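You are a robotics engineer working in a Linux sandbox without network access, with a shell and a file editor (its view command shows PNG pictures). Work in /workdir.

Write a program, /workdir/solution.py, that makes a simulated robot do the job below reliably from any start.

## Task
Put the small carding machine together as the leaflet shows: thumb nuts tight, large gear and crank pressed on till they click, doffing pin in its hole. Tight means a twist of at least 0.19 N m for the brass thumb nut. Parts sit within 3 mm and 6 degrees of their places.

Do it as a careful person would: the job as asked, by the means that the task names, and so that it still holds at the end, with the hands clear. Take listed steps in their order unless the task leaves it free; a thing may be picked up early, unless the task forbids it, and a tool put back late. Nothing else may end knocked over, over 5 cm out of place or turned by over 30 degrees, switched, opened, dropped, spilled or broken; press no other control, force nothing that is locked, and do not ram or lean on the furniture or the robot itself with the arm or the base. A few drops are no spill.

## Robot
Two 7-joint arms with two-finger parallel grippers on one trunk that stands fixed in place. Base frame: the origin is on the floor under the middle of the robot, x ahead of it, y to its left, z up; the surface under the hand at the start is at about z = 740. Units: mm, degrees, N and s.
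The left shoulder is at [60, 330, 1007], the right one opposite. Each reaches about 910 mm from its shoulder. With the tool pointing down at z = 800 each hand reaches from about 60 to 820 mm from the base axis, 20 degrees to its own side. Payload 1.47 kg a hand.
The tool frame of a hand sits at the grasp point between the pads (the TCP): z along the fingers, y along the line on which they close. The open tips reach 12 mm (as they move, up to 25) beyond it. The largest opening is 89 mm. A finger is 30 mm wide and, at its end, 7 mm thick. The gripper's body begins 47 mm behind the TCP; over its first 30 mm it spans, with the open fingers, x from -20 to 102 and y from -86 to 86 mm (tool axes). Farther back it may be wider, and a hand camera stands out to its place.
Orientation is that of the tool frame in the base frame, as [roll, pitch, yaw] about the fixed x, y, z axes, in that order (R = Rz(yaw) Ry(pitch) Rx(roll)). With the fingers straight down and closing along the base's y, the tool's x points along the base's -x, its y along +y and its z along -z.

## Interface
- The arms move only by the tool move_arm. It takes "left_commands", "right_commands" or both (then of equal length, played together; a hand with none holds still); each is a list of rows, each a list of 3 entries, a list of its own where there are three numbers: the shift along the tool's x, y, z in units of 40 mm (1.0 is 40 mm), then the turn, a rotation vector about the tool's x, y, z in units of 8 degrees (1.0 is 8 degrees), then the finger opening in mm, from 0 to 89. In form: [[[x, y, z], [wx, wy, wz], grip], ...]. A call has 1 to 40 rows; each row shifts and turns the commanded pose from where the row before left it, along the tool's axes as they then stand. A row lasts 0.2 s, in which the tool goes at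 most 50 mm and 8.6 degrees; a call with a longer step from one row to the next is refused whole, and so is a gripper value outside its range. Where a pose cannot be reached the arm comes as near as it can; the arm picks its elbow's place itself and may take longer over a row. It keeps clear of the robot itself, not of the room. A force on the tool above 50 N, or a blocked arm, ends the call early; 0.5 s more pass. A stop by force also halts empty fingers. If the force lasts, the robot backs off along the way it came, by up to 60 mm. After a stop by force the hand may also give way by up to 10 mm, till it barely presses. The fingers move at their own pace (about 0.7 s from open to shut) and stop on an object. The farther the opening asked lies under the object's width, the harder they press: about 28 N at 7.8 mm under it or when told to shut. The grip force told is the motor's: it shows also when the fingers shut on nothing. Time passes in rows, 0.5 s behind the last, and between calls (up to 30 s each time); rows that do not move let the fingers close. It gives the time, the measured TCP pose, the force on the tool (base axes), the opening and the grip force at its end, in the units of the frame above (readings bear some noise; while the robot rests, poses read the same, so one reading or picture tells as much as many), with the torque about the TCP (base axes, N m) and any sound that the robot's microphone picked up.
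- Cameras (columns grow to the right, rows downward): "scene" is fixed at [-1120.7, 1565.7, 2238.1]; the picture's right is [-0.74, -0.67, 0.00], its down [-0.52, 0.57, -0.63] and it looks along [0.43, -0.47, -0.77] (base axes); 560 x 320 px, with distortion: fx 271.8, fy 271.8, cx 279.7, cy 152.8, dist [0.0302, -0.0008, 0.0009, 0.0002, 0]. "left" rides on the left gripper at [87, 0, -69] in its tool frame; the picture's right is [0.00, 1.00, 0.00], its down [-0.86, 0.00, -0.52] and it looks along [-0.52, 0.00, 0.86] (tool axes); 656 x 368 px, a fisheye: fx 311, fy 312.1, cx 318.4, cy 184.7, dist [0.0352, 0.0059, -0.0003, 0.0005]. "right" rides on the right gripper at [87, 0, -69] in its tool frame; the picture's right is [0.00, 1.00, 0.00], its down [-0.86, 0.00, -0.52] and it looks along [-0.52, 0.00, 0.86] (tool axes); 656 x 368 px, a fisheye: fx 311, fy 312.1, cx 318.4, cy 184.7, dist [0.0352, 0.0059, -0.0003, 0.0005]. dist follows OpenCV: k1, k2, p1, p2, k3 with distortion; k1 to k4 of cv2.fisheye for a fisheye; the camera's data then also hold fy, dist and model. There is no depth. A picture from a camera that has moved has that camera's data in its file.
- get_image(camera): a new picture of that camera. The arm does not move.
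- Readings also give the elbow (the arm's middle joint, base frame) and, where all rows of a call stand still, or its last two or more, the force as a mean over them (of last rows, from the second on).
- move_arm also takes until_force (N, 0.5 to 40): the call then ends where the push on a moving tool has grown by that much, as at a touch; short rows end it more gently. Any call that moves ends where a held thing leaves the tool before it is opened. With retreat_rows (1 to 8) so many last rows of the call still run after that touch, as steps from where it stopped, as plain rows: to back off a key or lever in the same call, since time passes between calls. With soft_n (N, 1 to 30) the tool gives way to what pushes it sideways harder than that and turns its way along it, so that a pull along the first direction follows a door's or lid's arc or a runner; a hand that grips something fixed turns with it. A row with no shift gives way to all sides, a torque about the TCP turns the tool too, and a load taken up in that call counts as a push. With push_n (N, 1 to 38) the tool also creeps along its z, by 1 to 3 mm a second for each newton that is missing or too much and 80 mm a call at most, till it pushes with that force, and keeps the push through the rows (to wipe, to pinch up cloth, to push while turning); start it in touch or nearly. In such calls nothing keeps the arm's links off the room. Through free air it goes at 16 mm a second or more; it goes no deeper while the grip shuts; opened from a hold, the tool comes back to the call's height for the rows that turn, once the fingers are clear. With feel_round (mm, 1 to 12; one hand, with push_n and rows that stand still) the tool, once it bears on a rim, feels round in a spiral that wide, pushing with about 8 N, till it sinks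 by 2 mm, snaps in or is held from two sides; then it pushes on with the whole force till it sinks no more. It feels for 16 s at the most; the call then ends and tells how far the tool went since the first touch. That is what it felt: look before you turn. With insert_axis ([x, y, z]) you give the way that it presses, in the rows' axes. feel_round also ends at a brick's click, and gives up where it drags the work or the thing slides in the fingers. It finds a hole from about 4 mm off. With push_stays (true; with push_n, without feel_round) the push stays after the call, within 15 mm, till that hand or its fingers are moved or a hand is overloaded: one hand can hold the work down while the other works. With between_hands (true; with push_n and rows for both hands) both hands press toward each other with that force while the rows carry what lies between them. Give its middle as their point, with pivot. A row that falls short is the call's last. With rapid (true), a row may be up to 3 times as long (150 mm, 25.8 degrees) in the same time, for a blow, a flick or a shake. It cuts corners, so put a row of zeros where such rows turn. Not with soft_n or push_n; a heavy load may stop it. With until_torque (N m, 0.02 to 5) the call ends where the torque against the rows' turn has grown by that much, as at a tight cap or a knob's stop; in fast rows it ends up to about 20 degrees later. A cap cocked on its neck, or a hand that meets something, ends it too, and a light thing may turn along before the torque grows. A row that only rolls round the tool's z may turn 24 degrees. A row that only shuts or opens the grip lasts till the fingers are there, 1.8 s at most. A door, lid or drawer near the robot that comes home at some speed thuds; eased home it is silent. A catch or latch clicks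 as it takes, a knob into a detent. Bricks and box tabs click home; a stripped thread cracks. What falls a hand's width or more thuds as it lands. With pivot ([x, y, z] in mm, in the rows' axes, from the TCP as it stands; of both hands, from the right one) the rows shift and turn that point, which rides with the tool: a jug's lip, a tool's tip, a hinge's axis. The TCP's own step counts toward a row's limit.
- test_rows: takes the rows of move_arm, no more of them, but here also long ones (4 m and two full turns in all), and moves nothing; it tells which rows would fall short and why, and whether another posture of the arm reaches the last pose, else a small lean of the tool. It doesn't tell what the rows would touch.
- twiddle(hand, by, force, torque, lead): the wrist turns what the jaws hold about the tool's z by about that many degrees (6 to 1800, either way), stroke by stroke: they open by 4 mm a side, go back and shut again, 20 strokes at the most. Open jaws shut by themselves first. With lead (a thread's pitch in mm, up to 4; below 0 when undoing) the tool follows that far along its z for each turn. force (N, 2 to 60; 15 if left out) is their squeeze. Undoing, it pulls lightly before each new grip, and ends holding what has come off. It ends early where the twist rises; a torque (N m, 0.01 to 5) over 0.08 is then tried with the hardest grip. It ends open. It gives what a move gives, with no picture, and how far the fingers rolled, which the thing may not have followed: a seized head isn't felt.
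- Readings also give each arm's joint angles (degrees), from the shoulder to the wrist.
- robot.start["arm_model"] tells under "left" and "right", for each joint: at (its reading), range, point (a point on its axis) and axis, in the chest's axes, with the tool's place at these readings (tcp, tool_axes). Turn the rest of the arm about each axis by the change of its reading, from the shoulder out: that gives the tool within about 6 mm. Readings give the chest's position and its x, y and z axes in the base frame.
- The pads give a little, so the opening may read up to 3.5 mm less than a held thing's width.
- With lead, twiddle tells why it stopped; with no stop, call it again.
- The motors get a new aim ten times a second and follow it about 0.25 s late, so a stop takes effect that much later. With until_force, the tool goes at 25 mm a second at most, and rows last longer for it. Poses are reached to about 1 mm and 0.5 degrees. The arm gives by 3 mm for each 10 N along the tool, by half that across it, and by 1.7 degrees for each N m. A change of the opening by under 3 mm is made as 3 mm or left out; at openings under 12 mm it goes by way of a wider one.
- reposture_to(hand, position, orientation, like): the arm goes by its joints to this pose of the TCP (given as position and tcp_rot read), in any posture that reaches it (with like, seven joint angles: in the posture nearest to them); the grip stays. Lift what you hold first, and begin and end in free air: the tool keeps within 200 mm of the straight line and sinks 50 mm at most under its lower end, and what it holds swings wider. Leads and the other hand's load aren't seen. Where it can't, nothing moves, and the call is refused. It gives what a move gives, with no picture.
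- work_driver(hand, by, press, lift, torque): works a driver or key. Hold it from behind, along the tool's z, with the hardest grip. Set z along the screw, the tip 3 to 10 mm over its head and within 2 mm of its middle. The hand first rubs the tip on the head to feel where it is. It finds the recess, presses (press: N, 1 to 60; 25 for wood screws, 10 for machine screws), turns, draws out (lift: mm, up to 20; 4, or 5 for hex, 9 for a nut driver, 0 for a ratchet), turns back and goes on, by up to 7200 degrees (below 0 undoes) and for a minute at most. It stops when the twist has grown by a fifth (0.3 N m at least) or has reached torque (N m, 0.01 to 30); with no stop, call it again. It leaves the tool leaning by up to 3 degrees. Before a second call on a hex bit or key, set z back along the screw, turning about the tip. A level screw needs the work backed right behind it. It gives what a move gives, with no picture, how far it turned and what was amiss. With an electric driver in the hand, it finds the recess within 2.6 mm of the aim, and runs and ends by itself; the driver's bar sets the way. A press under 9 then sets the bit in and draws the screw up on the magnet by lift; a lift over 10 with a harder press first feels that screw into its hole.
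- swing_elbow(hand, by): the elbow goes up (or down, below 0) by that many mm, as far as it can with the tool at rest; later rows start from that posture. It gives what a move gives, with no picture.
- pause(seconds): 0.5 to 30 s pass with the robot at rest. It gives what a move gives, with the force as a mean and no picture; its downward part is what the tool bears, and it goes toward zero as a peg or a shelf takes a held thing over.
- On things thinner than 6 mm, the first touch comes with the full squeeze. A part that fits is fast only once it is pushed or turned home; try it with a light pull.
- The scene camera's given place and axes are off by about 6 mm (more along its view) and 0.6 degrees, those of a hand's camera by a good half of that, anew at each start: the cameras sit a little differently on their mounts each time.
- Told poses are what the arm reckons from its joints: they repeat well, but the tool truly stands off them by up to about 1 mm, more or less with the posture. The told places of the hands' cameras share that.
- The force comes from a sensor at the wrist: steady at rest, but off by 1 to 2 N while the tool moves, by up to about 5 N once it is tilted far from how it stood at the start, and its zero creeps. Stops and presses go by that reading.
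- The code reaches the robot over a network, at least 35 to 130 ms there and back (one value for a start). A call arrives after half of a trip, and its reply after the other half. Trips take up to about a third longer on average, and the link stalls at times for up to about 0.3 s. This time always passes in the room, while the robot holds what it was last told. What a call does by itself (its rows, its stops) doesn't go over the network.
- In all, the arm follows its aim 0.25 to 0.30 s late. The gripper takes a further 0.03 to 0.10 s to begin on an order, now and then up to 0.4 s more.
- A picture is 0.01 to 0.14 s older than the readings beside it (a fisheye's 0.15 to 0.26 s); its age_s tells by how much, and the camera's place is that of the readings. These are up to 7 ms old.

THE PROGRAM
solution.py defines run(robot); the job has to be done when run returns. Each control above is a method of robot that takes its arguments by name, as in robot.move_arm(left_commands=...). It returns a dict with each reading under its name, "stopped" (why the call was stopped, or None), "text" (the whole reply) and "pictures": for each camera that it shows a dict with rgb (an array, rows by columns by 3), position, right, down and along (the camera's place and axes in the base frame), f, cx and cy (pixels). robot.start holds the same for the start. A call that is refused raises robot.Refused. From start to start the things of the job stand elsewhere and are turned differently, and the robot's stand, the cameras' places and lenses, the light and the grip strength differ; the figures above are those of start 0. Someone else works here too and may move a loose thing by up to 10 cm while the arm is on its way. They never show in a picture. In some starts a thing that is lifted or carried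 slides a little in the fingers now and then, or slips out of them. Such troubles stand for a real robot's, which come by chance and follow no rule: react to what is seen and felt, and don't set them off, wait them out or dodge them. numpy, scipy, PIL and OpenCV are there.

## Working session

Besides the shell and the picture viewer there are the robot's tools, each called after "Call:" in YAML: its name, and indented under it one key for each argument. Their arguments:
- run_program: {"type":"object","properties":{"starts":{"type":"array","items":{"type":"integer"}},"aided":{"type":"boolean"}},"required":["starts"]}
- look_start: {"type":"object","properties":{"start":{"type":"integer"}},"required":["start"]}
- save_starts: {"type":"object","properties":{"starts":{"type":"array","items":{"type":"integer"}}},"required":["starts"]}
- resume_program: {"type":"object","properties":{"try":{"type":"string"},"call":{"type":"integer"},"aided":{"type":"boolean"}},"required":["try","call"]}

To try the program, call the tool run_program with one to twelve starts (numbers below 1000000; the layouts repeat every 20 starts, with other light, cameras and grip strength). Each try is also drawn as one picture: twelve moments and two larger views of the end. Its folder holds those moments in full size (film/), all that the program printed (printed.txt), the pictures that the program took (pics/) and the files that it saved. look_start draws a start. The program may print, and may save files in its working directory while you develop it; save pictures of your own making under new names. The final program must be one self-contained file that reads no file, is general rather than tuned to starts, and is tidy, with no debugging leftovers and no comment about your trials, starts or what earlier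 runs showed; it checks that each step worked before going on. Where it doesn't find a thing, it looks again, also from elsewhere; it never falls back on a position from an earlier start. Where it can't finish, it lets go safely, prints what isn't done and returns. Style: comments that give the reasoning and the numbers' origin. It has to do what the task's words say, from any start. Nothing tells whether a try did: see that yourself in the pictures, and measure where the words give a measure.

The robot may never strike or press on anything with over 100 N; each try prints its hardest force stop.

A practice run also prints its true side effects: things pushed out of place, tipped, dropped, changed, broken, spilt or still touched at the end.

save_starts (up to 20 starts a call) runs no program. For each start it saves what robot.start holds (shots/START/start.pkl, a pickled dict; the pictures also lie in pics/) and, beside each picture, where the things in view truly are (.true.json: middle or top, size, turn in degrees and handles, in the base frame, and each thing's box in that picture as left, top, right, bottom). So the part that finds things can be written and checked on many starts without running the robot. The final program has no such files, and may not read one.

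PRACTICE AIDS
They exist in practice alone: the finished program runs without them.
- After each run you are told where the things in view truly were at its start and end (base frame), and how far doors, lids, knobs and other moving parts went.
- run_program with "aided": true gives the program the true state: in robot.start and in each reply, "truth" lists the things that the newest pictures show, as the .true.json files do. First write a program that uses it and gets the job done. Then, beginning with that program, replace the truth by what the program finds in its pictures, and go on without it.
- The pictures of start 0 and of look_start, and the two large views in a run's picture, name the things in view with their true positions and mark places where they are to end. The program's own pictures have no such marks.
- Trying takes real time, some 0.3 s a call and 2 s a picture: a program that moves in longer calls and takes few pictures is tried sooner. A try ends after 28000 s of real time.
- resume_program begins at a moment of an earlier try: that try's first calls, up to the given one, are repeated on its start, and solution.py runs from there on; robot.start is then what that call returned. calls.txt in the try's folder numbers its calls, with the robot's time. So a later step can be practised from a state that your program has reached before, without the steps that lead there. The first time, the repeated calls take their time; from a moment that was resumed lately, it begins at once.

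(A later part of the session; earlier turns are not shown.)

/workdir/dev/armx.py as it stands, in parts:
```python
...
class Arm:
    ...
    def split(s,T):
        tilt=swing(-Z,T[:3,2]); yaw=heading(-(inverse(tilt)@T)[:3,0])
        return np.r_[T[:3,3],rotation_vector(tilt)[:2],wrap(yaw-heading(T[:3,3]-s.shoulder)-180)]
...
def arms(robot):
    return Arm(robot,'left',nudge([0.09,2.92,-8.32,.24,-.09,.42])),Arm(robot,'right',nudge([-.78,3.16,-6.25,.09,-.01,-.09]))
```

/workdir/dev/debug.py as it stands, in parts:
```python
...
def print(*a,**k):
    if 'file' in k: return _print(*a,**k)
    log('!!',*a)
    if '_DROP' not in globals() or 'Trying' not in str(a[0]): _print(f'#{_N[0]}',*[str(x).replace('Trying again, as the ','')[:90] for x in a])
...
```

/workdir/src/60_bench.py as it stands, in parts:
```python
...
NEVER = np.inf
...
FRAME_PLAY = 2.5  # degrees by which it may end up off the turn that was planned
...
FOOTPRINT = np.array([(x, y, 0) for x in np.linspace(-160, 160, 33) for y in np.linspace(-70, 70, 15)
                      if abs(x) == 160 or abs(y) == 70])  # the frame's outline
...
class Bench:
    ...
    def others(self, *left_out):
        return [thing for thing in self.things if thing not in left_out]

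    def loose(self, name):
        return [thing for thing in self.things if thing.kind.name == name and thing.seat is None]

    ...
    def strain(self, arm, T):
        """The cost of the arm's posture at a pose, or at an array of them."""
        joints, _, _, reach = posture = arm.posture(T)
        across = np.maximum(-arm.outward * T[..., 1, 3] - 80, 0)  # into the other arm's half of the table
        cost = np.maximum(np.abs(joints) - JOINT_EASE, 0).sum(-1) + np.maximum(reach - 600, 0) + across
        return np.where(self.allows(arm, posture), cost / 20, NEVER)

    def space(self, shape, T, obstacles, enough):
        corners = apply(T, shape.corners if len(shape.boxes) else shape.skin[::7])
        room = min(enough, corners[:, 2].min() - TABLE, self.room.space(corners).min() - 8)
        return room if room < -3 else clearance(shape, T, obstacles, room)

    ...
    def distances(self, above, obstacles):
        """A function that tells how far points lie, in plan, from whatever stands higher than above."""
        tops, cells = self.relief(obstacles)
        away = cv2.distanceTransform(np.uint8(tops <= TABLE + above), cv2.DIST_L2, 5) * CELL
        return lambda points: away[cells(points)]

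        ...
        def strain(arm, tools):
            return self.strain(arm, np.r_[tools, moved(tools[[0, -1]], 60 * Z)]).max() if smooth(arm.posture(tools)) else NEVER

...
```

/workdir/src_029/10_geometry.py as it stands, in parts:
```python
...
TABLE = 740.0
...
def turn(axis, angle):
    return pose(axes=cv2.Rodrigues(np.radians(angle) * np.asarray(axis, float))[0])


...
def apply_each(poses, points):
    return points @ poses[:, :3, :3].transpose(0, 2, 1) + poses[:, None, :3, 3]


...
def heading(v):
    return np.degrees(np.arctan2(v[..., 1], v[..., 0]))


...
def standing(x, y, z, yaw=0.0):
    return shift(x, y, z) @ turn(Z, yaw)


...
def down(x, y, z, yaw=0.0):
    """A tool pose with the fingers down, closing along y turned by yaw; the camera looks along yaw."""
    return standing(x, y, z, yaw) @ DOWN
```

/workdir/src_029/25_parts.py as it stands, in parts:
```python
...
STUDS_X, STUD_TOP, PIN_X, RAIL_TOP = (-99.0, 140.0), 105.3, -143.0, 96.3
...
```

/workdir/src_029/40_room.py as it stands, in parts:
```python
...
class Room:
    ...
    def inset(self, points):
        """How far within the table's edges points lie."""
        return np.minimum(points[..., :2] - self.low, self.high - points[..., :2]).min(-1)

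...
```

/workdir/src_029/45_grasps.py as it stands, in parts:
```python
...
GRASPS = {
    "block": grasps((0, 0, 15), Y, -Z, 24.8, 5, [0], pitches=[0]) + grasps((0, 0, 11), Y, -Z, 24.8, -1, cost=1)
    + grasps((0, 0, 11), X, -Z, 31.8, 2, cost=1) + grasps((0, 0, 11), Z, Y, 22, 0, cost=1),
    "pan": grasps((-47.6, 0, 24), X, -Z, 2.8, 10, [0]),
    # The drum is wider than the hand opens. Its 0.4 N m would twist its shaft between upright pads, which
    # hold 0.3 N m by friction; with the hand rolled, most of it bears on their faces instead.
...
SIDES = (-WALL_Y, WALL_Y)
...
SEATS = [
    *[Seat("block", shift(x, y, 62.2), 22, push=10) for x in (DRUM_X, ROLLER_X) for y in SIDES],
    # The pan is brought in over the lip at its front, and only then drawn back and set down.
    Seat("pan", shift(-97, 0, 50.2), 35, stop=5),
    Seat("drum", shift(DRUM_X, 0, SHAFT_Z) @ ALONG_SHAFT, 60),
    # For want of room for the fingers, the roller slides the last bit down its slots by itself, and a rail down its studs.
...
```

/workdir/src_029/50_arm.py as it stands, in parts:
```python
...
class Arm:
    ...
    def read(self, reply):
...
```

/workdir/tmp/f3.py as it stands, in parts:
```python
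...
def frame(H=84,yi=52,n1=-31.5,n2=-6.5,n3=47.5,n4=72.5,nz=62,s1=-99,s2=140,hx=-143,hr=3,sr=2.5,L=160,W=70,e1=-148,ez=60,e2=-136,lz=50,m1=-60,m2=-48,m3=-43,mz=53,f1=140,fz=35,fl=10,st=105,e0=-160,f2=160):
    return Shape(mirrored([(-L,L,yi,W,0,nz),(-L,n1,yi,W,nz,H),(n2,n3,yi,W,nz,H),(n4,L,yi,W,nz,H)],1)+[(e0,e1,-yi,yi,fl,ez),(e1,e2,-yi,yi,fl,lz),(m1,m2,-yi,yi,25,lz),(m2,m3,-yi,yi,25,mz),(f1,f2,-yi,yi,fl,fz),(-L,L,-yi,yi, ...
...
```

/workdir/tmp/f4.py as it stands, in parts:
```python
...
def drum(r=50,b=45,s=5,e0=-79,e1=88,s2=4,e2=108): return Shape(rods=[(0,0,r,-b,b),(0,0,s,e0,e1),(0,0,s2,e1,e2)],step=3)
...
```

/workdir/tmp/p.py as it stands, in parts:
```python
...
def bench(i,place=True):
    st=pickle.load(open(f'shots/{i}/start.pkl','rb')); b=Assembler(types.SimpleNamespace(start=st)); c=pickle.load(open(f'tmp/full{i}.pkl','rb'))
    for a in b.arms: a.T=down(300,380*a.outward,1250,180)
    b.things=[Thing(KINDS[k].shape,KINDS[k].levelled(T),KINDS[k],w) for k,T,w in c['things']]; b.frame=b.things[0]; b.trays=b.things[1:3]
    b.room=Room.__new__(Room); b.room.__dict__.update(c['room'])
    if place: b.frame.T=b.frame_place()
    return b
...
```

```bash
cd /workdir; cat src/60_bench.py
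```

```text
# ----------------------------------------------------------------------------
# The bench: what stands where, and planning round it. Costs are in points; one
# point is about as bad as tilting a grasp by 15 degrees.
# ----------------------------------------------------------------------------

NEVER = np.inf
STANDOFF = 45  # from here a grasp is approached with the force watched
HOVER = 25  # a part is looked at this far before it can touch its seat
TRAVEL_ROOM = 15
SAG = 0.13  # of a held thing's length: 7 degrees
STEEPEST = 72  # degrees of the tool from upright; beyond, the hand meets the table
JOINT_LIMITS = np.array([165, 108, 180, 176, 165, 165, 166])  # 5 to 10 degrees inside the arm's ranges
JOINT_EASE = np.array([120, 80, 180, 150, 80, 125, 100])  # beyond these the arm starts to swing its elbow

CELL = 2.5  # of the table's plan
REGRASP_COST = 5
FRAME_LIFT = 24  # over the trays' rims, which are 12.5 high
FRAME_PLAY = 2.5  # degrees by which it may end up off the turn that was planned
FRAME_SPARE = 18  # by which the jaws are wider than the frame's bars as they near them
FOOTPRINT = np.array([(x, y, 0) for x in np.linspace(-160, 160, 33) for y in np.linspace(-70, 70, 15)
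                      if abs(x) == 160 or abs(y) == 70])  # the frame's outline

Move = collections.namedtuple("Move", "arm grasp opening goal")


def cheapest(options, further):
    """Of (cost, option) pairs, the option that is cheapest with its further cost added, and that total."""
    best, least = None, NEVER
    for cost, option in sorted(options, key=lambda pair: pair[0]):
        if cost >= least:
            break
        cost += further(option)
        if cost < least:
            best, least = option, cost
    return best, least


def tightness(room):
    return NEVER if room < 0.5 else 0.7 * max(0, 5 - room)


def smooth(postures):
    """A jump in a joint's angle from one posture to the next would be a pass through its stop."""
    return np.abs(np.diff(postures.joints, axis=0)).max(initial=0) < 180


def twist_cost(arm, grasp, A, B):
    """The cost of carrying the drum from A to B. The pads' friction holds two thirds of its moment about
    the closing line, so the hand should neither pass through upright nor turn more than it must."""
    lever = unit(inverse(grasp.T)[:3, 3])
    share = max(abs(np.cross(lever, T[2, :3])[1]) for T in arm.path(A, B, 200, 15))
    return 60 * max(share - 0.66, 0) + gap(A, B)[1] / 45


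def release_width(grasp):
    """Clear of the part, and not under the 12 mm that the jaws can go to directly."""
    return max(grasp.width + 6, 12)


def layings(kind, rest, choice):
    """Those of a choice of grasps with which a thing can be laid in a rest. The hand stays as upright as
    the thing's lean allows, and where a finger would touch the table first, the thing falls the last bit."""
    found = []
    for grasp in choice:
        held = grasp.T if grasp.square is None else grasp.square
        options = rest @ np.array(kind.twins) @ held
        T = options[np.argmin(tilt_of(options).round())]
        on_rim = not kind.period and rest is not kind.flat_rests[0]
        lean = np.clip(tilt_of(T) - 30, 0, 0 if on_rim else kind.lean)
        T = pose(T[:3, 3], turn(unit(np.cross(T[:3, 2], -Z)), lean)[:3, :3] @ T[:3, :3]) if lean else T
        if tilt_of(T) < STEEPEST:
            lowest = apply(T @ inverse(held), kind.shape.skin)[:, 2].min()
            fall = max(lowest + 2 - apply(T, hand_shape(round(release_width(grasp))).corners)[:, 2].min(), 0)
            if fall < 14:
                found.append(grasp._replace(cost=grasp.cost + tilt_of(T) / 30 + lean / 15 + fall / 4,
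                                            final=False, put=inverse(rest) @ moved(T, (fall - lowest) * Z)))
    return found


@functools.cache
def usual_layings(kind, number):
    return layings(kind, kind.flat_rests[number], GRASPS[kind.name])


class Bench:
    def __init__(self, robot):
        self.robot, self.arms = robot, [Arm(robot, "left"), Arm(robot, "right")]
        self.things, self.trays, self.frame, self.room = [], [], None, None
        self.frame_known_to = None  # the arm that has looked at it since it last moved
        self.tried = []  # (arm, tool pose) of the grasps that have been tried in this step

    def others(self, *left_out):
        return [thing for thing in self.things if thing not in left_out]

    def loose(self, name):
        return [thing for thing in self.things if thing.kind.name == name and thing.seat is None]

    def move_frame(self, T):
        self.frame.T = T
        for thing in self.things:
            if thing.seat is not None:
                thing.T = T @ thing.seat

    def allows(self, arm, posture, lax=0):
        """Whether an arm can take a posture, or each of an array of them. Plans keep well inside its limits, so
        that the moves can be lax about them. Wrist and elbow stand out by about 60 and 120 mm, the other arm's
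        shoulder by 200. With the wrist nearly straight, the arm may flip it over."""
        joints, elbow, wrist, reach = posture
        limits = JOINT_LIMITS + np.array([(0,) * 7, (3, 5, 0, 2, 3, 5, 6), (NEVER,) * 7])[lax]
        return ((reach > 165) & (reach < UPPER_ARM + FOREARM - (3 if lax else 7))
                & (np.abs(joints) < limits).all(-1) & (joints[..., 5] > (16, 11, 0)[lax])
                & (np.linalg.norm(wrist - arm.shoulder * (1, -1, 1), axis=-1) > (260 if lax else 290))
                & ((self.room.space(wrist) > 70) & (elbow[..., 1] > self.room.low[1] + 145) | bool(lax)))

    def strain(self, arm, T):
        """The cost of the arm's posture at a pose, or at an array of them."""
        joints, _, _, reach = posture = arm.posture(T)
        across = np.maximum(-arm.outward * T[..., 1, 3] - 80, 0)  # into the other arm's half of the table
        cost = np.maximum(np.abs(joints) - JOINT_EASE, 0).sum(-1) + np.maximum(reach - 600, 0) + across
        return np.where(self.allows(arm, posture), cost / 20, NEVER)

    def space(self, shape, T, obstacles, enough):
        corners = apply(T, shape.corners if len(shape.boxes) else shape.skin[::7])
        room = min(enough, corners[:, 2].min() - TABLE, self.room.space(corners).min() - 8)
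        return room if room < -3 else clearance(shape, T, obstacles, room)

    def hand_room(self, arm, T, opening, obstacles, enough=5):
        hands = [Thing(hand_shape(89), other.T) for other in self.arms if other is not arm]
        room = self.space(hand_shape(round(opening)), T, obstacles + hands, enough)
        for thing in obstacles if abs(room) < 3 else []:
            if np.linalg.norm(thing.middle - T[:3, 3]) < thing.shape.radius + 60:
                room = min(room, thing.shape.distance(apply(inverse(thing.T) @ T, fingertips(round(opening)))).min())
        return room

    def travel_room(self, arm, T):
        """The room for the hand, with what it holds, at T. A held thing may sag, and the hand nods on its way."""
        obstacles = self.others(arm.held)
        room = min(self.hand_room(arm, T, width, obstacles, TRAVEL_ROOM)
                   for width in {round(arm.width), round(arm.width if arm.held else arm.grip)})
        if not arm.held:
            return room
        sag = SAG * np.linalg.norm(apply(arm.hold, arm.held.shape.corners), axis=1).max()
        return min(room, self.space(arm.held.shape, T @ arm.hold, obstacles, TRAVEL_ROOM + sag) - sag)

    def route(self, arm, goal):
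        """Waypoints to the goal, and whether the way is tight. It goes straight if there is room, else over
        the top, and no higher than needed, as what slips should not fall far. The last 70 mm of a descent
        are straight down. From under an overhang, the hand gets out along its fingers or away from the frame;
        from beside a wall, toward the frame."""
        def raised(T, z):
            inward = unit((arm.shoulder - T[:3, 3]) * (1, 1, 0))
            poses = [moved(T, Z * (z - T[2, 3]) + back * inward) for back in (0, 30, 60, 100, -40, -80, -130, 160, 240)]
            return next((P for P in poses if self.strain(arm, P) < NEVER), poses[0])

        def fits(T, tight):
            """Away from its ends, a free way gains its full room."""
            away = [np.linalg.norm((T - end)[:2, 3]) + gap(T, end)[1] for end in (arm.T, goal)]
            needed = min(*rooms, -1 if min(away) < 20 else NEVER) if tight else (rooms + 0.2 * np.array(away)).min()
            return self.travel_room(arm, T) >= min(needed, TRAVEL_ROOM - 1)

        def escapes(T):
            across, away = self.frame.T[:3, 1], (T - self.frame.T)[:3, 3] * (1, 1, 0)
            return (T, T @ shift(0, 0, -70), moved(T, 50 * across * np.sign(away @ across)), moved(T, 70 * (Z - unit(away))))

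        rooms = np.array([self.travel_room(arm, T) - 1.5 for T in (arm.T, goal)])
        for tight, *ends in itertools.product((False, True), escapes(arm.T), escapes(goal)):
            low, high = min(ends[0][2, 3], ends[1][2, 3] + 70), max(T[2, 3] for T in ends)
            for z in [*np.arange(low, high - 15, 50), *high + np.array([0, 30, 60, 100, 150, 210, 280])]:
                via = [ends[0], *[raised(T, z) for T in ends if T[2, 3] < z - 3], ends[1]]
                via = [T for T in via if T is not arm.T and T is not goal]
                poses = [T for A, B in zip([arm.T, *via], [*via, goal]) for T in arm.path(A, B, 15, 8)]
                postures = arm.posture(np.array(poses))
                if self.allows(arm, postures, 1 + tight).all() and smooth(postures) and all(fits(T, tight) for T in poses):
                    return [*via, goal], tight
        raise Trouble(f"no way for the {arm.side} arm")

    def viewpoint(self, arm, point, yaw, height, thing=None, eyes=()):
        """A pose with the tool about so high over a point and the camera looking at it along yaw. If a thing
        is to be seen there, it should be in view, and from another side than from the eyes so far."""
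        def blindness(T):
            if thing is None:
                return 0
            camera = T @ arm.mount
            points = apply(thing.T, thing.shape.skin[::1 + len(thing.shape.skin) // 30])
            x, y, z = apply(inverse(camera), points).T
            seen = (np.abs(x) < z) & (np.abs(y) < 0.55 * z)
            for other in Thing(hand_shape(round(arm.grip), whole=False), T), *self.others(thing, *self.trays):
                seen &= ~other.shape.hides(apply(inverse(other.T), points), apply(inverse(other.T), camera[:3, 3]))
            return 12 * (1 - seen.mean()) + sum(max(80 - np.linalg.norm(camera[:3, 3] - eye), 0) / 8 for eye in eyes)

        inward = unit((arm.shoulder - point) * (1, 1, 0))
        options = [(up / 40 + abs(back) / 30 + abs(turned) / 15, down(*point + back * inward + Z * (height + up), yaw + turned))
                   for up in (0, 30, 60, 100, 150) for back in (0, 40, 80, 130, 200, -40, -80)
                   for turned in (0, -20, 20, -45, 45, -70, 70, -100, 100)]
        T, _ = cheapest(options, lambda T: self.strain(arm, T) + (blindness(T) if self.travel_room(arm, T) >= TRAVEL_ROOM else NEVER))
        if T is None:
            raise Trouble(f"the {arm.side} arm finds no place to look from")
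        return T

    def plan(self, thing, choice, goals, way, lead, leeway=0):
        """The cheapest move that takes a thing by one of a choice of grasps to one of the goals, which it
        nears by lead from the direction way; and its cost."""
        arms, obstacles = self.arms, self.others(thing)
        choice = [grasp for grasp in choice if tilt_of(thing.T @ grasp.T) < STEEPEST]
        if not choice or not goals:
            return None, NEVER
        picks = thing.T @ np.array([grasp.T for grasp in choice])
        puts = np.array(goals)[:, None] @ np.array([grasp.put for grasp in choice])
        costs = np.array([grasp.cost for grasp in choice]) + (tilt_of(picks) + tilt_of(puts) - tilt_of(puts).min(0)) / 30
        costs = np.array([
            costs + self.bad_luck(arm, picks)
            + np.maximum(self.strain(arm, picks), self.strain(arm, picks @ shift(0, 0, -STANDOFF)))
            + np.maximum(self.strain(arm, puts), self.strain(arm, moved(puts, way * (lead + HOVER)))) for arm in arms])

        known = {}

        def room_cost(arm, opening, poses):
            """Round things have many grasps that come to the same poses of the hand, so these are remembered."""
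            key = arm, opening, (np.round(poses, 2) + 0).tobytes()
            if key not in known:
                costs = (tightness(self.hand_room(arm, T, opening, obstacles) + leeway) for T in poses)
                known[key] = NEVER if (first := next(costs)) == NEVER else max(first, *costs)
            return known[key]

        @functools.cache
        def pick_cost(arm, k):
            """The cost of the room round a grasp, and the best opening: 6 mm a side to spare, or else 3."""
            options = [(NEVER, 0)]
            for opening, cost in (choice[k].width + 12, 0), (choice[k].width + 6, 1):
                if clearance(hand_shape(round(opening)), picks[k], [thing], 1) > 0.5:
                    poses = [picks[k] @ shift(0, 0, -back) for back in (0, 20, STANDOFF)]
                    options.append((cost + room_cost(arm, opening, poses), opening))
            return min(options)

        def further(option):
            a, g, k = option
            T, cost = puts[g, k], pick_cost(arms[a], k)[0]
            if thing.shape is DRUM and cost < NEVER:
                cost += twist_cost(arms[a], choice[k], picks[k], T)
            return cost if cost == NEVER else cost + room_cost(
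                arms[a], release_width(choice[k]), [T, moved(T, way * lead / 2), T @ shift(0, 0, -20)])

        best, cost = cheapest(zip(costs[costs < NEVER], np.argwhere(costs < NEVER)), further)
        if best is None:
            return None, NEVER
        a, g, k = best
        return Move(arms[a], choice[k], pick_cost(arms[a], k)[1], goals[g]), cost

    def bad_luck(self, arm, picks):
        """The cost of grasps that are much like ones that have not got the step done."""
        return sum(4 * ((np.linalg.norm((picks - T)[:, :3, 3], axis=1) < 8)
                        & (np.abs((picks * T)[:, :3, :3].sum(1)) > 0.94).all(1)) for who, T in self.tried if who is arm)

    def plan_direct(self, thing, seat):
        """The move that takes a thing to its seat in one grasp, and its cost."""
        F = self.frame.T
        goals = [F @ pose(seat.way * seat.stop) @ seat.T @ twin for twin in thing.kind.twins]
        choice = [grasp._replace(put=grasp.T) for grasp in GRASPS[seat.name] if grasp.final]
        return self.plan(thing, choice, goals, F[:3, :3] @ seat.way, seat.lead - seat.stop)

    def plan_next(self, thing, seat, stages=2):
        """The next move that gets a thing nearer to its seat, and the cost of all the way there. Where it
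        can't well be taken straight there, it is laid on a free place first: the usual way up if that can
        be done, else any way from which it can."""
        best, least = self.plan_direct(thing, seat)
        usual = angle_between(thing.T[2, :3], thing.kind.flat_rests[0][2, :3]) < 10
        for number, rest in enumerate(thing.kind.flat_rests[:None if stages > 1 else stages]):
            if least < (REGRASP_COST + 3 if number == 0 else NEVER):
                break
            goals = self.free_places(thing, rest)
            for _ in range(6):
                move, cost = self.plan(thing, usual_layings(thing.kind, number), goals, Z, 10)
                if move is None or cost + REGRASP_COST >= least:
                    break
                origin, thing.T = thing.T, move.goal
                cost += REGRASP_COST + self.plan_next(thing, seat, int(stages > 1 and (number > 0 or not usual)))[1]
                thing.T = origin
                if cost < least:
                    best, least = move, cost
                goals = [T for T in goals if np.greater(thing.kind.deviation(T, move.goal), (10, 40)).any()]
        return best, least

    def plan_rescue(self, thing):
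        """Where the usual grasps lead nowhere, any pinch will do to bring the thing into the open: best the
        usual way up, at worst as it lies. The plan's relief sorts out most of the many pinches quickly.
        The hand's shape is on the safe side, so at a pinch it may seem to touch by 2 mm."""
        kind, (tools, widths, costs) = thing.kind, pinches(thing)
        tops, cells = self.relief(self.others(thing))
        tops = ndimage.grey_erosion(ndimage.grey_closing(tops, 3), 3)
        for width in set(widths.round()):
            these = np.flatnonzero(widths.round() == width)
            corners = apply_each(tools[these], hand_shape(int(width) + 6).corners)
            costs[these[(corners[..., 2] < tops[cells(corners)] - 2).any(1)]] = NEVER
        left = np.flatnonzero(costs < NEVER)
        costs[left] += np.minimum(*(self.strain(arm, tools[left]) + self.bad_luck(arm, tools[left]) for arm in self.arms))
        rooms = {}
        for k in np.argsort(costs)[:min(np.isfinite(costs).sum(), 4000)]:
            hand = hand_shape(round(widths[k] + 6))
            if (room := self.space(hand, tools[k], self.others(thing), 1)) > -2 and clearance(hand, tools[k], [thing], 1) > 0.5:
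                rooms[k] = room
            if len(rooms) == 600:
                break
        for leeway, rest in itertools.product((0, 2.5), [*kind.flat_rests, kind.grounded(pose(axes=thing.T[:3, :3]))]):
            choice = [Grasp(inverse(thing.T) @ tools[k], widths[k], costs[k], False, give=0.45)
                      for k in rooms if rooms[k] + leeway > 0.5][:100]
            goals = [T for T in self.free_places(thing, rest) if kind.deviation(T, thing.T)[0] > 40]
            move, _ = self.plan(thing, layings(kind, rest, choice), goals, Z, 10, leeway)
            if move:
                return move
        return None

    def relief(self, obstacles):
        """How high things stand in the cells of a plan, and a function that gives the cells of points."""
        low = self.room.low - 300
        tops = np.full(np.int32((self.room.high + 300 - low) / CELL), TABLE)

        def cells(points):
            index = np.clip(np.int32((points[..., :2] - low) / CELL), 0, np.array(tops.shape) - 1)
            return index[..., 0], index[..., 1]

        for thing in obstacles:
            points = apply(thing.T, thing.shape.skin)
            np.maximum.at(tops, cells(points), points[:, 2])
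        return tops, cells

    def distances(self, above, obstacles):
        """A function that tells how far points lie, in plan, from whatever stands higher than above."""
        tops, cells = self.relief(obstacles)
        away = cv2.distanceTransform(np.uint8(tops <= TABLE + above), cv2.DIST_L2, 5) * CELL
        return lambda points: away[cells(points)]

    def free_places(self, thing, rest):
        """Poses of a thing on free spots of the table: the nearest to it, and the nearest to the frame.
        The hand's knuckles stand out by 70 mm, so spots that are as far from tall things come first; and
        what is let go may roll, so do those well within the table's edges."""
        if thing.shape is BRUSH and rest[2, 2] > 0.5:  # it topples on its bristles, so it is laid across the rails
            return [self.frame.T @ shift(-62, 0, RAIL_TOP - 13) @ twin for twin in thing.kind.twins]
        away, tall = (self.distances(above, self.others(thing)) for above in (0, 40))
        grid = plan_grid(self.room.low, (740, self.room.high[1]), 20, TABLE).reshape(-1, 3)
        grid = grid[(away(grid) > 36) & (self.room.inset(grid) > 55) & (self.room.space(grid) > 110)]
        centred = moved(rest, -apply(rest, thing.shape.middle) * (1, 1, 0))
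        turned = np.array([turn(Z, yaw) @ centred for yaw in range(0, 360, 30)])
        points = apply_each(turned, thing.shape.skin[::1 + len(thing.shape.skin) // 60]) + grid[:, None, None]
        fits = ((away(points) > 18) & (self.room.inset(points) > 25) & (self.room.space(points) > 25)).all(-1)
        spots = []
        for centre in thing.middle, self.frame.middle:
            wanted = len(spots) + 4
            for k in np.argsort(np.linalg.norm(grid - centre, axis=1) + 8 * np.maximum(75 - tall(grid), 0)
                                + 4 * np.maximum(120 - self.room.inset(grid), 0)):
                if len(spots) < wanted and fits[k].any() and all(np.linalg.norm(grid[k] - grid[j]) > 70 for j in spots):
                    spots.append(k)
        return [moved(T, grid[k]) for k in spots for T in turned[fits[k]]]

    def frame_place(self):
        """Where the frame is best built on: gear side toward the right arm, all studs in easy reach,
        best of the left one, and room on both sides for the hands."""
        right = self.arms[1]
        places = np.array([self.frame.T] + [standing(self.room.low[0] + x, y, TABLE, yaw) for x in range(170, 300, 10)
                                            for y in range(-120, 150, 10) for yaw in range(-5, 16, 5)])
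        low, tall = (self.distances(above, self.others(self.frame)) for above in (0, 25))
        outline = apply_each(places, FOOTPRINT)
        room = np.minimum.reduce([low(outline), self.room.inset(outline) + 10, self.room.space(outline) - 25]).min(1)
        beside = apply_each(places, np.array([(x, y, 0) for x in range(-80, 121, 20) for y in (-150, -110, 95)]))
        costs = np.where(room > 12, np.maximum(35 - room, 0) / 10, NEVER) + np.maximum(35 - tall(beside).min(1), 0) / 10
        costs += np.linalg.norm((places - self.frame.T)[:, :3, 3], axis=1) / 200 + (np.arange(len(places)) > 0)
        for x, y in itertools.product(STUDS_X, SIDES):
            by_left, by_right = (self.strain(arm, places @ down(x, y, 160, 150 * arm.outward)) for arm in self.arms)
            costs += np.minimum(np.minimum(by_left, by_right + 4), 40)
        for seat in SEATS:
            if seat.way[1]:
                costs += np.minimum(self.strain(right, places @ seat.T @ GRASPS[seat.name][0].T), 20) / 4
            elif seat.name == "drum":
                holds, picks = map(np.array, zip(*[(grasp.T, grasp.cost) for grasp in GRASPS["drum"] if grasp.final]))
                picks = picks + sum(self.strain(right, drum.T @ holds) for drum in self.loose("drum"))
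                for play in -FRAME_PLAY, FRAME_PLAY:
                    puts = (places @ turn(Z, play) @ seat.T)[:, None] @ holds
                    costs += np.minimum((picks + self.strain(right, puts)).min(1), 30) / 2
        return places[np.argmin(costs)]

    def frame_paths(self, goal):
        """Ways for the frame to its goal, lifted over the trays' rims and turning either way round, each
        with its cost. The turn goes on evenly, and dynamic programming finds the shifts that keep it
        clearest of things."""
        cell, half = 10, 32
        tall = self.distances(FRAME_LIFT - 6, self.others(self.frame))
        start, yaw = self.frame.T[:3, 3], heading(self.frame.T[:3, 0])
        grid = plan_grid(start - cell * half, start + cell * (half + 0.5), cell, TABLE + FRAME_LIFT)
        stride = 0.05 * np.hypot(*np.mgrid[-1:2, -1:2])

        @functools.cache
        def crowding(yaw):
            points = grid[:, :, None] + apply(turn(Z, yaw), FOOTPRINT)
            room = np.minimum.reduce([tall(points), self.room.space(points) - 10, self.room.inset(points) + 50]).min(-1)
            return (np.maximum(35 - room, 0) / 15) ** 2 + 10 * np.maximum(5 - room, 0)

        short = wrap(heading(goal[:3, 0]) - yaw)
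        for angle in [short] + [short - 360 * np.sign(short)] * int(abs(short) > 60):
            yaws = yaw + np.r_[np.zeros(12), np.linspace(0, angle, int(abs(angle) / 4) + 2), np.full(25, angle)]
            totals = [np.full(grid.shape[:2], 1e6)]
            totals[0][half, half] = 0
            for value in yaws[1:]:
                totals.append(ndimage.grey_erosion(totals[-1], structure=-stride) + crowding(value))
            cells = [np.clip(np.int32(np.round((goal[:2, 3] - start[:2]) / cell)) + half, 0, 2 * half)]
            for total in totals[-2::-1]:
                i, j = cells[-1]
                around = np.pad(total, 1, constant_values=1e6)[i:i + 3, j:j + 3] + stride
                cells.append(cells[-1] + np.unravel_index(np.argmin(around), (3, 3)) - 1)
            states = np.array([(*grid[tuple(c)], value) for c, value in zip(cells[::-1], yaws)])
            states = states[np.r_[True, np.diff(states, axis=0).any(1)]]
            states[1:-1] = (states[:-2] + states[1:-1] + states[2:]) / 3
            yield np.array([standing(*state) for state in states]), totals[-1][tuple(cells[0])]

    def plan_carry(self, goal):
        """The frame's path to its goal, and a grasp for each hand. Where the arms would cross on the
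        way, the path ends early on a free spot, from which the frame is taken anew."""
        def strain(arm, tools):
            return self.strain(arm, np.r_[tools, moved(tools[[0, -1]], 60 * Z)]).max() if smooth(arm.posture(tools)) else NEVER

        def further(option):
            path, pair = option
            left, right = (arm.limbs(path @ grasp.T) for arm, grasp in zip(self.arms, pair))
            apart = np.linalg.norm(left[:, None] - right, axis=-1).min() - 117  # the limbs' thickness
            cost = tightness(apart / 10) + sum(strain(arm, path @ grasp.T) for arm, grasp in zip(self.arms, pair))
            hands = [Thing(hand_shape(round(grasp.width + FRAME_SPARE)), grasp.T) for grasp in pair]
            return cost if cost == NEVER else cost + sum(
                tightness(min(self.space(hand.shape, F @ hand.T, self.others(self.frame), 10) - 5
                              for F in (self.frame.T, *path[::3], moved(path[-1], -FRAME_LIFT * Z)))) for hand in hands)

        low, paths = self.distances(0, self.others(self.frame)), []
        for path, cost in self.frame_paths(goal):
            outlines = apply_each(path, FOOTPRINT)
            free = np.minimum(low(outlines), self.room.inset(outlines) + 10).min(1) > 8
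            paths += [(cost + len(path) / 30, path)] + [
                (cost + 40 + gap(path[k], goal)[1] / 10, path[:k + 1]) for k in range(len(path) // 4, len(path) - 1) if free[k]]
        best, _ = cheapest([(cost, (path, pair)) for cost, path in paths if cost < 100
                            for pair in FRAME_GRASPS + [pair[::-1] for pair in FRAME_GRASPS]], further)
        if best is None:
            raise Trouble("no way was found to turn the frame")
        return best
```

```bash
cd /workdir; cat tmp/d2.py; cat tmp/p.py | head -40; diff -r src_029 src; ls runs | tail -40
```

```text
import sys; A=sys.argv[1:]; sys.argv=sys.argv[:1]
exec(open('tmp/p.py').read().split("if __name__")[0])
np.set_printoptions(precision=0,suppress=True,linewidth=200)
for i in map(int,A):
    b=bench(i,False); G=b.frame_place(); out=[f'{b.frame.T[:2,3]} {heading(b.frame.T[:3,0]):.0f}>{G[:2,3]} {heading(G[:3,0]):.0f}']
    if not np.less(gap(G,b.frame.T),(12,2.5)).all():
        try: p,_=b.plan_carry(G); out.append(f'carry {gap(p[-1],G)[0]:.0f}')
        except Trouble: out.append('NOCARRY')
    b.frame.T=G
    for seat in SEATS[:5]:
        t=b.loose(seat.name)[0]; t.seat=seat.T
    t=b.loose('drum')[0]
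    for dy in (-2.5,0,2.5):
        b.move_frame(G@turn(Z,dy)); t0=time.time(); m,c=b.plan_next(t,SEATS[5]); out.append(f'{c:.1f} {m.grasp.final} {time.time()-t0:.0f}s')
    print(i,*out,flush=True)
exec(open('dev/lib.py').read())
import time,types
def bench(i,place=True):
    st=pickle.load(open(f'shots/{i}/start.pkl','rb')); b=Assembler(types.SimpleNamespace(start=st)); c=pickle.load(open(f'tmp/full{i}.pkl','rb'))
    for a in b.arms: a.T=down(300,380*a.outward,1250,180)
    b.things=[Thing(KINDS[k].shape,KINDS[k].levelled(T),KINDS[k],w) for k,T,w in c['things']]; b.frame=b.things[0]; b.trays=b.things[1:3]
    b.room=Room.__new__(Room); b.room.__dict__.update(c['room'])
    if place: b.frame.T=b.frame_place()
    return b
if __name__=='__main__' and len(sys.argv)>1:
  for i in map(int,sys.argv[1:]):
    b=bench(i,False); out=[]; t0=time.time()
    G=b.frame_place(); out.append(f'{b.frame.T[:2,3].round()} {heading(b.frame.T[:3,0]):.0f}>{G[:2,3].round()} {heading(G[:3,0]):.0f}')
    if not np.less(gap(G,b.frame.T),(15,6)).all():
        try: b.plan_carry(G)
        except Trouble: out.append('NOCARRY')
    b.frame.T=G
    for seat in SEATS:
        plans=[(b.plan_direct(t,seat),t) for t in b.loose(seat.name)]
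        (m,c),t=min(plans,key=lambda p:p[0][1])
        for k in range(3):
            t1=time.time(); m,c=b.plan_next(t,seat)
            if m and m.grasp.final: out.append(f'{seat.name[:2]}{m.arm.side[0]}{c:.0f}' if c>4.5 or k or (m.arm.side=='right')!=(seat.name[:2] in 'drrosmlacr') else '.'); break
            out.append(f'{seat.name[:2].upper()}[t{angle_between(t.T[2,:3],t.kind.rests[0][2,:3]):.0f}'+(f' {m.arm.side[0]}{c:.0f} {tilt_of(t.T@m.grasp.T):.0f}>{tilt_of(m.goal@m.grasp.put):.0f} {m.goal[0,3]:.0f},{m.goal[1,3]:.0f}' if m else ' NONE')+f' {time.time()-t1:.0f}s]')
            if not m: break
            t.T=m.goal
        t.seat=seat.T; b.move_frame(b.frame.T)
    print(i,' '.join(out).replace('. ','.'),round(time.time()-t0),flush=True)
diff -r src_029/60_bench.py src/60_bench.py
17a18
> FRAME_PLAY = 2.5  # degrees by which it may end up off the turn that was planned
45a47,54
> def twist_cost(arm, grasp, A, B):
>     """The cost of carrying the drum from A to B. The pads' friction holds two thirds of its moment about
>     the closing line, so the hand should neither pass through upright nor turn more than it must."""
>     lever = unit(inverse(grasp.T)[:3, 3])
>     share = max(abs(np.cross(lever, T[2, :3])[1]) for T in arm.path(A, B, 200, 15))
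>     return 60 * max(share - 0.66, 0) + gap(A, B)[1] / 45
> 
> 
228a238,239
>             if thing.shape is DRUM and cost < NEVER:
>                 cost += twist_cost(arms[a], choice[k], picks[k], T)
364c375,377
<                 costs += np.minimum((picks + self.strain(right, (places @ seat.T)[:, None] @ holds)).min(1), 20)
---
>                 for play in -FRAME_PLAY, FRAME_PLAY:
>                     puts = (places @ turn(Z, play) @ seat.T)[:, None] @ holds
>                     costs += np.minimum((picks + self.strain(right, puts)).min(1), 30) / 2
diff -r src_029/70_job.py src/70_job.py
8c8,9
< CLICK_TRAVEL = 6  # the same for a part that is yet to be pressed over its catch
---
> # The same for a nut, which is only 2 mm higher on its stud's tip, and for parts that are yet to be pressed over a catch.
> HOME = {"nut": 1.2, **dict.fromkeys(CLICKING, 6)}
13c14
< HIGH_HOPS = np.array([(0, y) for y in (1.5, -1.5, 3, -3, 4.5, -4.5)])
---
> HIGH_HOPS = np.array([(0, y) for y in (0.5, -0.5, 1.5, -1.5, 2.7, -2.7, 4, -4)])
69c70
<             return np.less(gap(goal, self.frame.T), (15, 6)).all() and self.frame.T[2, 3] < TABLE + 1.5
---
>             return np.less(gap(goal, self.frame.T), (12, FRAME_PLAY)).all() and self.frame.T[2, 3] < TABLE + 1.5
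219c220
<         home = CLICK_TRAVEL if seat.name in CLICKING else SEATED
---
>         home = HOME.get(seat.name, SEATED)
253c254
<             elif SEATED < short() < lead + 4 or seat.name in CLICKING:
---
>             elif home < short() < lead + 4 or seat.name in CLICKING:
025_start126
025_start130
026_start113
026_start119
027_start140
027_start141
027_start143
027_start149
027_start152
027_start153
027_start154
027_start155
027_start156
027_start157
027_start158
027_start159
028_start162
028_start163
028_start164
028_start165
028_start166
028_start167
028_start168
028_start169
028_start170
028_start171
028_start172
028_start176
029_start180
029_start182
029_start184
029_start185
029_start188
029_start193
029_start194
029_start195
029_start196
029_start197
029_start198
029_start199
```

```bash
cd /workdir; (python3 tmp/d2.py 0 1 2 3 4 5 6 7 8 9 > tmp/d2a.txt 2>&1 &); python3 tmp/d2.py 10 11 12 13 14 15 16 17 18 19 > tmp/d2b.txt 2>&1; sleep 15; cat tmp/d2a.txt tmp/d2b.txt; for r in 027_start152 028_start172; do cat runs/$r/printed.txt; grep -n "^frame" runs/$r/log.txt | head -4; grep -n "fetched drum\|fetched roller" runs/$r/log.txt; done
```

```text
0 [530. -68.] -17>[490.  60.] 0 carry 24 10.3 True 3s 10.6 True 4s 10.9 True 4s
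1 [516. 101.] 49>[530. 140.] -5 carry 24 9.3 True 5s 9.5 True 3s 9.8 True 3s
2 [553.   4.] -34>[520.  80.] -5 carry 24 9.4 True 4s 9.7 True 4s 10.0 True 4s
3 [434.   3.] -162>[445.  60.] 5 carry 24 10.6 True 4s 10.9 True 4s 11.1 True 3s
4 [ 534. -183.] 7>[520. -60.] -5 carry 25 11.3 True 7s 11.6 True 7s 11.8 True 7s
5 [528.  85.] -89>[525. 130.] -5 carry 25 9.0 True 4s 9.2 True 4s 9.5 True 4s
6 [495. -62.] -179>[470.  20.] 5 carry 25 11.3 True 4s 11.6 True 4s 11.9 True 5s
7 [482.  31.] -27>[480.  50.] 0 carry 24 10.2 True 6s 10.5 True 5s 10.8 True 6s
8 [463.  38.] -88>[460.  40.] 5 carry 24 10.7 True 3s 11.0 True 2s 11.3 True 3s
9 [ 603. -133.] -24>[550. -10.] -5 carry 24 10.8 True 7s 11.1 True 6s 11.4 True 5s
10 [507.  -6.] -170>[495.  70.] 0 carry 71 10.2 True 4s 10.5 True 4s 10.8 True 6s
11 [484.  39.] -45>[485.  60.] 0 carry 24 10.1 True 2s 10.4 True 2s 10.7 True 2s
12 [576. -98.] 18>[560. -50.] 15 carry 24 13.7 True 4s 12.3 True 5s 12.3 True 5s
13 [543.  14.] 1>[510.  10.] 0 carry 25 10.9 True 7s 11.2 True 5s 11.5 True 8s
14 [495. -57.] -19>[485.  60.] 0 carry 24 10.3 True 4s 10.6 True 9s 10.9 True 9s
15 [477. -10.] -178>[485.  60.] 0 carry 24 10.2 True 3s 10.5 True 3s 10.8 True 2s
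16 [ 589. -103.] -120>[550. -10.] -5 carry 24 10.9 True 4s 11.2 True 4s 11.5 True 5s
17 [514.  83.] 10>[510. 100.] -5 carry 24 9.4 True 1s 9.7 True 1s 10.0 True 1s
18 [ 504. -118.] 140>[480. -20.] 0 carry 24 11.5 True 8s 11.8 True 7s 12.1 True 5s
19 [462. 131.] -161>[455. 130.] 5 carry 38 10.3 True 2s 10.5 True 2s 10.8 True 4s
#741 Trying again, as there is no room to hold the frame.
#771 Trying again, as there is no room to hold the frame.
#802 STOPPED at step 14 there is no room to hold the frame
166:frame left True <[546.3,-17.5,740.0] hx0.1 z[-0.0,-0.0,1.0]> by [0.1,0.4,-0.0,0.0,-0.0,0.3] w 0.73
251:frame left True <[542.4,-15.7,740.0] hx1.3 z[0.0,-0.0,1.0]> by [-3.9,1.8,-0.0,0.0,0.0,1.2] w 0.74
400:frame right True <[542.4,-15.3,740.0] hx1.4 z[0.0,-0.0,1.0]> by [0.0,0.4,0.0,-0.0,-0.0,0.1] w 0.77
527:frame left True <[542.8,-15.5,740.0] hx1.3 z[0.0,-0.0,1.0]> by [0.3,-0.2,-0.0,0.0,0.0,-0.1] w 0.7
425:fetched drum right final True tilt 65.59 goal <[602.4,-13.9,818.0] hx1.4 z[0.024,-1.0,-0.0]>
485:fetched roller right final True tilt 14.84 goal <[523.4,-15.7,818.0] hx1.4 z[0.024,-1.0,-0.0]>
#1064 done 21
164:frame left True <[545.7,-18.7,740.0] hx-0.1 z[0.0,-0.0,1.0]> by [0.2,-0.1,-0.0,0.0,0.0,-0.2] w 0.71
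307:frame right True <[546.1,-19.3,740.0] hx0.0 z[0.0,-0.0,1.0]> by [0.4,-0.6,0.0,0.0,0.0,0.1] w 0.76
362:frame left True <[545.8,-18.6,740.0] hx-0.1 z[0.0,-0.0,1.0]> by [-0.4,0.6,-0.0,0.0,0.0,-0.1] w 0.7
424:frame right True <[546.3,-19.3,740.0] hx-0.0 z[0.0,-0.0,1.0]> by [0.5,-0.7,0.0,0.0,-0.0,0.1] w 0.76
450:fetched drum right final True tilt 65.69 goal <[606.3,-19.3,818.0] hx-0.0 z[-0.0,-1.0,-0.0]>
511:fetched roller right final True tilt 14.8 goal <[527.3,-19.3,818.0] hx-0.0 z[-0.0,-1.0,-0.0]>
```

```bash
cd /workdir; cat > tmp/d3.py <<'E'
import sys; A=sys.argv[1:]; sys.argv=sys.argv[:1]
exec(open('tmp/p.py').read().split("if __name__")[0])
exec(open('tmp/st.py').read().split("if __name__")[0]) if 0 else None
np.set_printoptions(precision=1,suppress=True,linewidth=200)
def parts(self):
        right = self.arms[1]
        places = np.array([self.frame.T] + [standing(self.room.low[0] + x, y, TABLE, yaw) for x in range(170, 300, 10)
                                            for y in range(-120, 150, 10) for yaw in range(-5, 16, 5)])
        low, tall = (self.distances(above, self.others(self.frame)) for above in (0, 25))
        outline = apply_each(places, FOOTPRINT)
        room = np.minimum.reduce([low(outline), self.room.inset(outline) + 10, self.room.space(outline) - 25]).min(1)
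        beside = apply_each(places, np.array([(x, y, 0) for x in range(-80, 121, 20) for y in (-150, -110, 95)]))
        C=[np.where(room > 12, np.maximum(35 - room, 0) / 10, NEVER) , np.maximum(35 - tall(beside).min(1), 0) / 10]
        C+=[np.linalg.norm((places - self.frame.T)[:, :3, 3], axis=1) / 200 + (np.arange(len(places)) > 0)]
        for x, y in itertools.product(STUDS_X, SIDES):
            by_left, by_right = (self.strain(arm, places @ down(x, y, 160, 150 * arm.outward)) for arm in self.arms)
            C+=[np.minimum(np.minimum(by_left, by_right + 4), 40)]
        for seat in SEATS:
            if seat.way[1]:
                C+=[np.minimum(self.strain(right, places @ seat.T @ GRASPS[seat.name][0].T), 20) / 4]
            elif seat.name == "drum":
                holds, picks = map(np.array, zip(*[(grasp.T, grasp.cost) for grasp in GRASPS["drum"] if grasp.final]))
                picks = picks + sum(self.strain(right, drum.T @ holds) for drum in self.loose("drum"))
                for play in -FRAME_PLAY, FRAME_PLAY:
                    puts = (places @ turn(Z, play) @ seat.T)[:, None] @ holds
                    C+=[np.minimum((picks + self.strain(right, puts)).min(1), 30) / 2]
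        C=np.array(C).T; t=C.sum(1); yaws=np.array([round(heading(P[:3,0])) for P in places])
        for yaw in range(-5,16,5):
            k=np.argmin(np.where(yaws==yaw,t,1e9)); print(places[k,:2,3],yaw,round(t[k],1),C[k])
for i in map(int,A):
    b=bench(i,False); print(i, b.room.low, b.room.high, b.loose('drum')[0].T[:3,3], heading(b.loose('drum')[0].T[:3,2])); parts(b)
E
python3 tmp/d3.py 12 4 9 16 3 6 8; cat tmp/st.py
```

```text
12 [ 380. -720.] [1145.  535.] [ 672.9 -523.   799.2] 178.92830506236402
[550. -80.] -5 35.2 [ 2.   0.   1.2  2.6  0.   4.   6.   2.2 15.   0.7  0.8  0.7]
[550. -40.] 0 29.9 [ 1.5  0.2  1.3  1.1  0.   4.5  2.1  2.3 15.   0.7  0.7  0.6]
[ 560. -120.] 5 35.2 [ 1.   0.   1.1  4.   0.   4.3  5.7 15.   2.4  0.5  0.7  0.5]
[ 560. -120.] 10 23.2 [1.5 0.  1.1 4.  0.  4.6 5.6 2.4 2.3 0.5 0.6 0.6]
[560. -50.] 15 20.3 [1.8 0.1 1.3 2.7 0.  6.  1.1 3.3 2.3 0.6 0.6 0.7]
4 [ 330. -775.] [1145.  485.] [ 641.9 -559.5  799.6] 175.8314130610385
[520. -60.] -5 15.8 [0.  0.  1.6 1.6 0.  4.  1.7 2.1 2.3 0.7 0.8 0.7]
[520. -60.] 0 28.3 [ 0.   0.   1.6  2.   0.   4.   1.2  2.3 15.   0.7  0.8  0.6]
[ 520. -100.] 5 32.1 [ 0.   0.   1.4  4.   0.   4.   1.6 15.   4.1  0.6  0.7  0.6]
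[ 530. -110.] 10 18.4 [0.  0.  1.4 4.  0.  4.  1.7 3.3 2.3 0.5 0.7 0.5]
[530. -80.] 15 16.4 [0.  0.  1.5 4.  0.  4.1 0.4 2.4 2.3 0.5 0.6 0.5]
9 [ 380. -720.] [1145.  530.] [ 667.5 -529.2  799.9] 179.63116784326542
[550. -10.] -5 19.9 [2.2 3.  1.7 0.  0.  4.6 1.9 1.9 2.2 0.8 0.9 0.8]
[550.   0.] 0 20.4 [2.  3.5 1.7 0.  0.  5.2 1.2 2.1 2.4 0.7 0.8 0.7]
[ 560. -120.] 5 35.4 [ 1.   0.   1.2  4.   0.   4.3  5.7 15.   2.4  0.5  0.7  0.5]
[ 560. -120.] 10 23.3 [1.5 0.  1.2 4.  0.  4.6 5.6 2.4 2.3 0.5 0.6 0.6]
[560. -50.] 15 20.7 [1.8 0.1 1.5 2.7 0.  6.  1.1 3.3 2.4 0.6 0.6 0.7]
16 [ 380. -725.] [1145.  530.] [ 703.6 -513.1  799.2] -174.75336303058327
[550. -10.] -5 18.3 [2.  1.5 1.5 0.  0.  4.6 1.9 2.1 2.3 0.8 0.9 0.8]
[550.   0.] 0 19.2 [1.5 2.8 1.6 0.  0.  5.2 1.2 2.2 2.5 0.7 0.8 0.7]
[550.   0.] 5 32.4 [ 2.   3.   1.6  0.   0.   5.7  0.8  2.5 15.   0.6  0.7  0.6]
[ 560. -120.] 10 23.5 [1.5 0.  1.2 4.  0.  4.6 5.6 2.5 2.4 0.5 0.6 0.6]
[560. -50.] 15 20.6 [1.8 0.  1.3 2.7 0.  6.  1.1 3.4 2.5 0.6 0.6 0.7]
3 [ 225. -620.] [1045.  630.] [ 522.2 -342.2  798.9] 176.96023338251968
[435.   0.] -5 9.1 [0.  0.  1.  0.  0.  0.  0.  0.3 0.9 0.9 5.  0.9]
[415. -10.] 0 9.0 [0.  0.  1.1 0.  0.  0.  0.  0.3 0.8 0.9 5.  0.8]
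[445.  60.] 5 7.4 [0.  0.  1.3 0.  0.  0.  0.  1.7 1.9 0.8 0.9 0.8]
[425.  50.] 10 7.6 [0.  0.  1.2 0.  0.  0.  0.  1.9 2.1 0.8 0.9 0.7]
[415.   0.] 15 10.5 [0.8 0.  1.1 0.2 0.  0.  0.  2.7 3.5 0.7 0.8 0.7]
6 [ 280. -670.] [1095.  580.] [ 552.8 -457.2  799.5] 163.52240054034712
[510.  20.] -5 9.3 [0.  0.  1.4 0.  0.  1.9 0.  1.5 1.7 0.9 1.  0.9]
[480.  20.] 0 8.2 [0.  0.  1.4 0.  0.  0.6 0.  1.7 1.9 0.8 0.9 0.8]
[470.  20.] 5 7.8 [0.  0.  1.4 0.  0.  0.1 0.  1.9 2.1 0.7 0.8 0.7]
[460. -60.] 10 18.3 [1.5 0.  1.2 2.9 0.  2.5 0.  3.4 4.9 0.7 0.8 0.7]
[480. -50.] 15 14.7 [0.  0.  1.1 2.7 0.  1.9 0.  4.9 2.2 0.6 0.7 0.6]
8 [ 230. -575.] [1045.  680.] [ 529.8 -356.6  799.6] -178.89805403850173
[460.  50.] -5 10.9 [0.  0.  1.1 0.  0.  0.  0.  1.3 1.5 1.  5.  1. ]
[480.  30.] 0 7.5 [0.  0.  1.1 0.  0.  0.3 0.  1.6 1.9 0.8 0.9 0.8]
[460.  40.] 5 7.2 [0.  0.  1.  0.  0.  0.  0.  1.8 2.  0.8 0.9 0.8]
[460.  70.] 10 7.4 [0.  0.  1.2 0.  0.  0.  0.  1.9 2.1 0.7 0.8 0.7]
[440. 110.] 15 7.7 [0.  0.  1.4 0.  0.1 0.  0.  1.9 2.1 0.7 0.8 0.7]
exec(open('dev/lib.py').read())
import types,time
np.set_printoptions(precision=1,suppress=True,linewidth=200)
def load(run,call):
    st=pickle.load(open(glob.glob(f'runs/{run}*/state_{call}.pkl')[0],'rb'))
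    job=Assembler(types.SimpleNamespace(start=pickle.load(open('shots/0/start.pkl','rb'))))
    for n,T,seat,w in st['things']: t=Thing(KINDS[n].shape,T,KINDS[n],w); t.seat=seat; job.things.append(t)
    job.frame,job.trays=job.things[0],job.things[1:3]; job.room=Room.__new__(Room); job.room.__dict__.update(st['room'])
    for a in job.arms: a.__dict__.update(st['arms'][a.side]); a.T=down(300,380*a.outward,1250,180)
    return job
def states(run,step):
    for f in glob.glob(f'runs/{run}*/state_*.pkl'):
        st=pickle.load(open(f,'rb'))
        if st['step']==step: yield f.split('/')[1],st['call']
```

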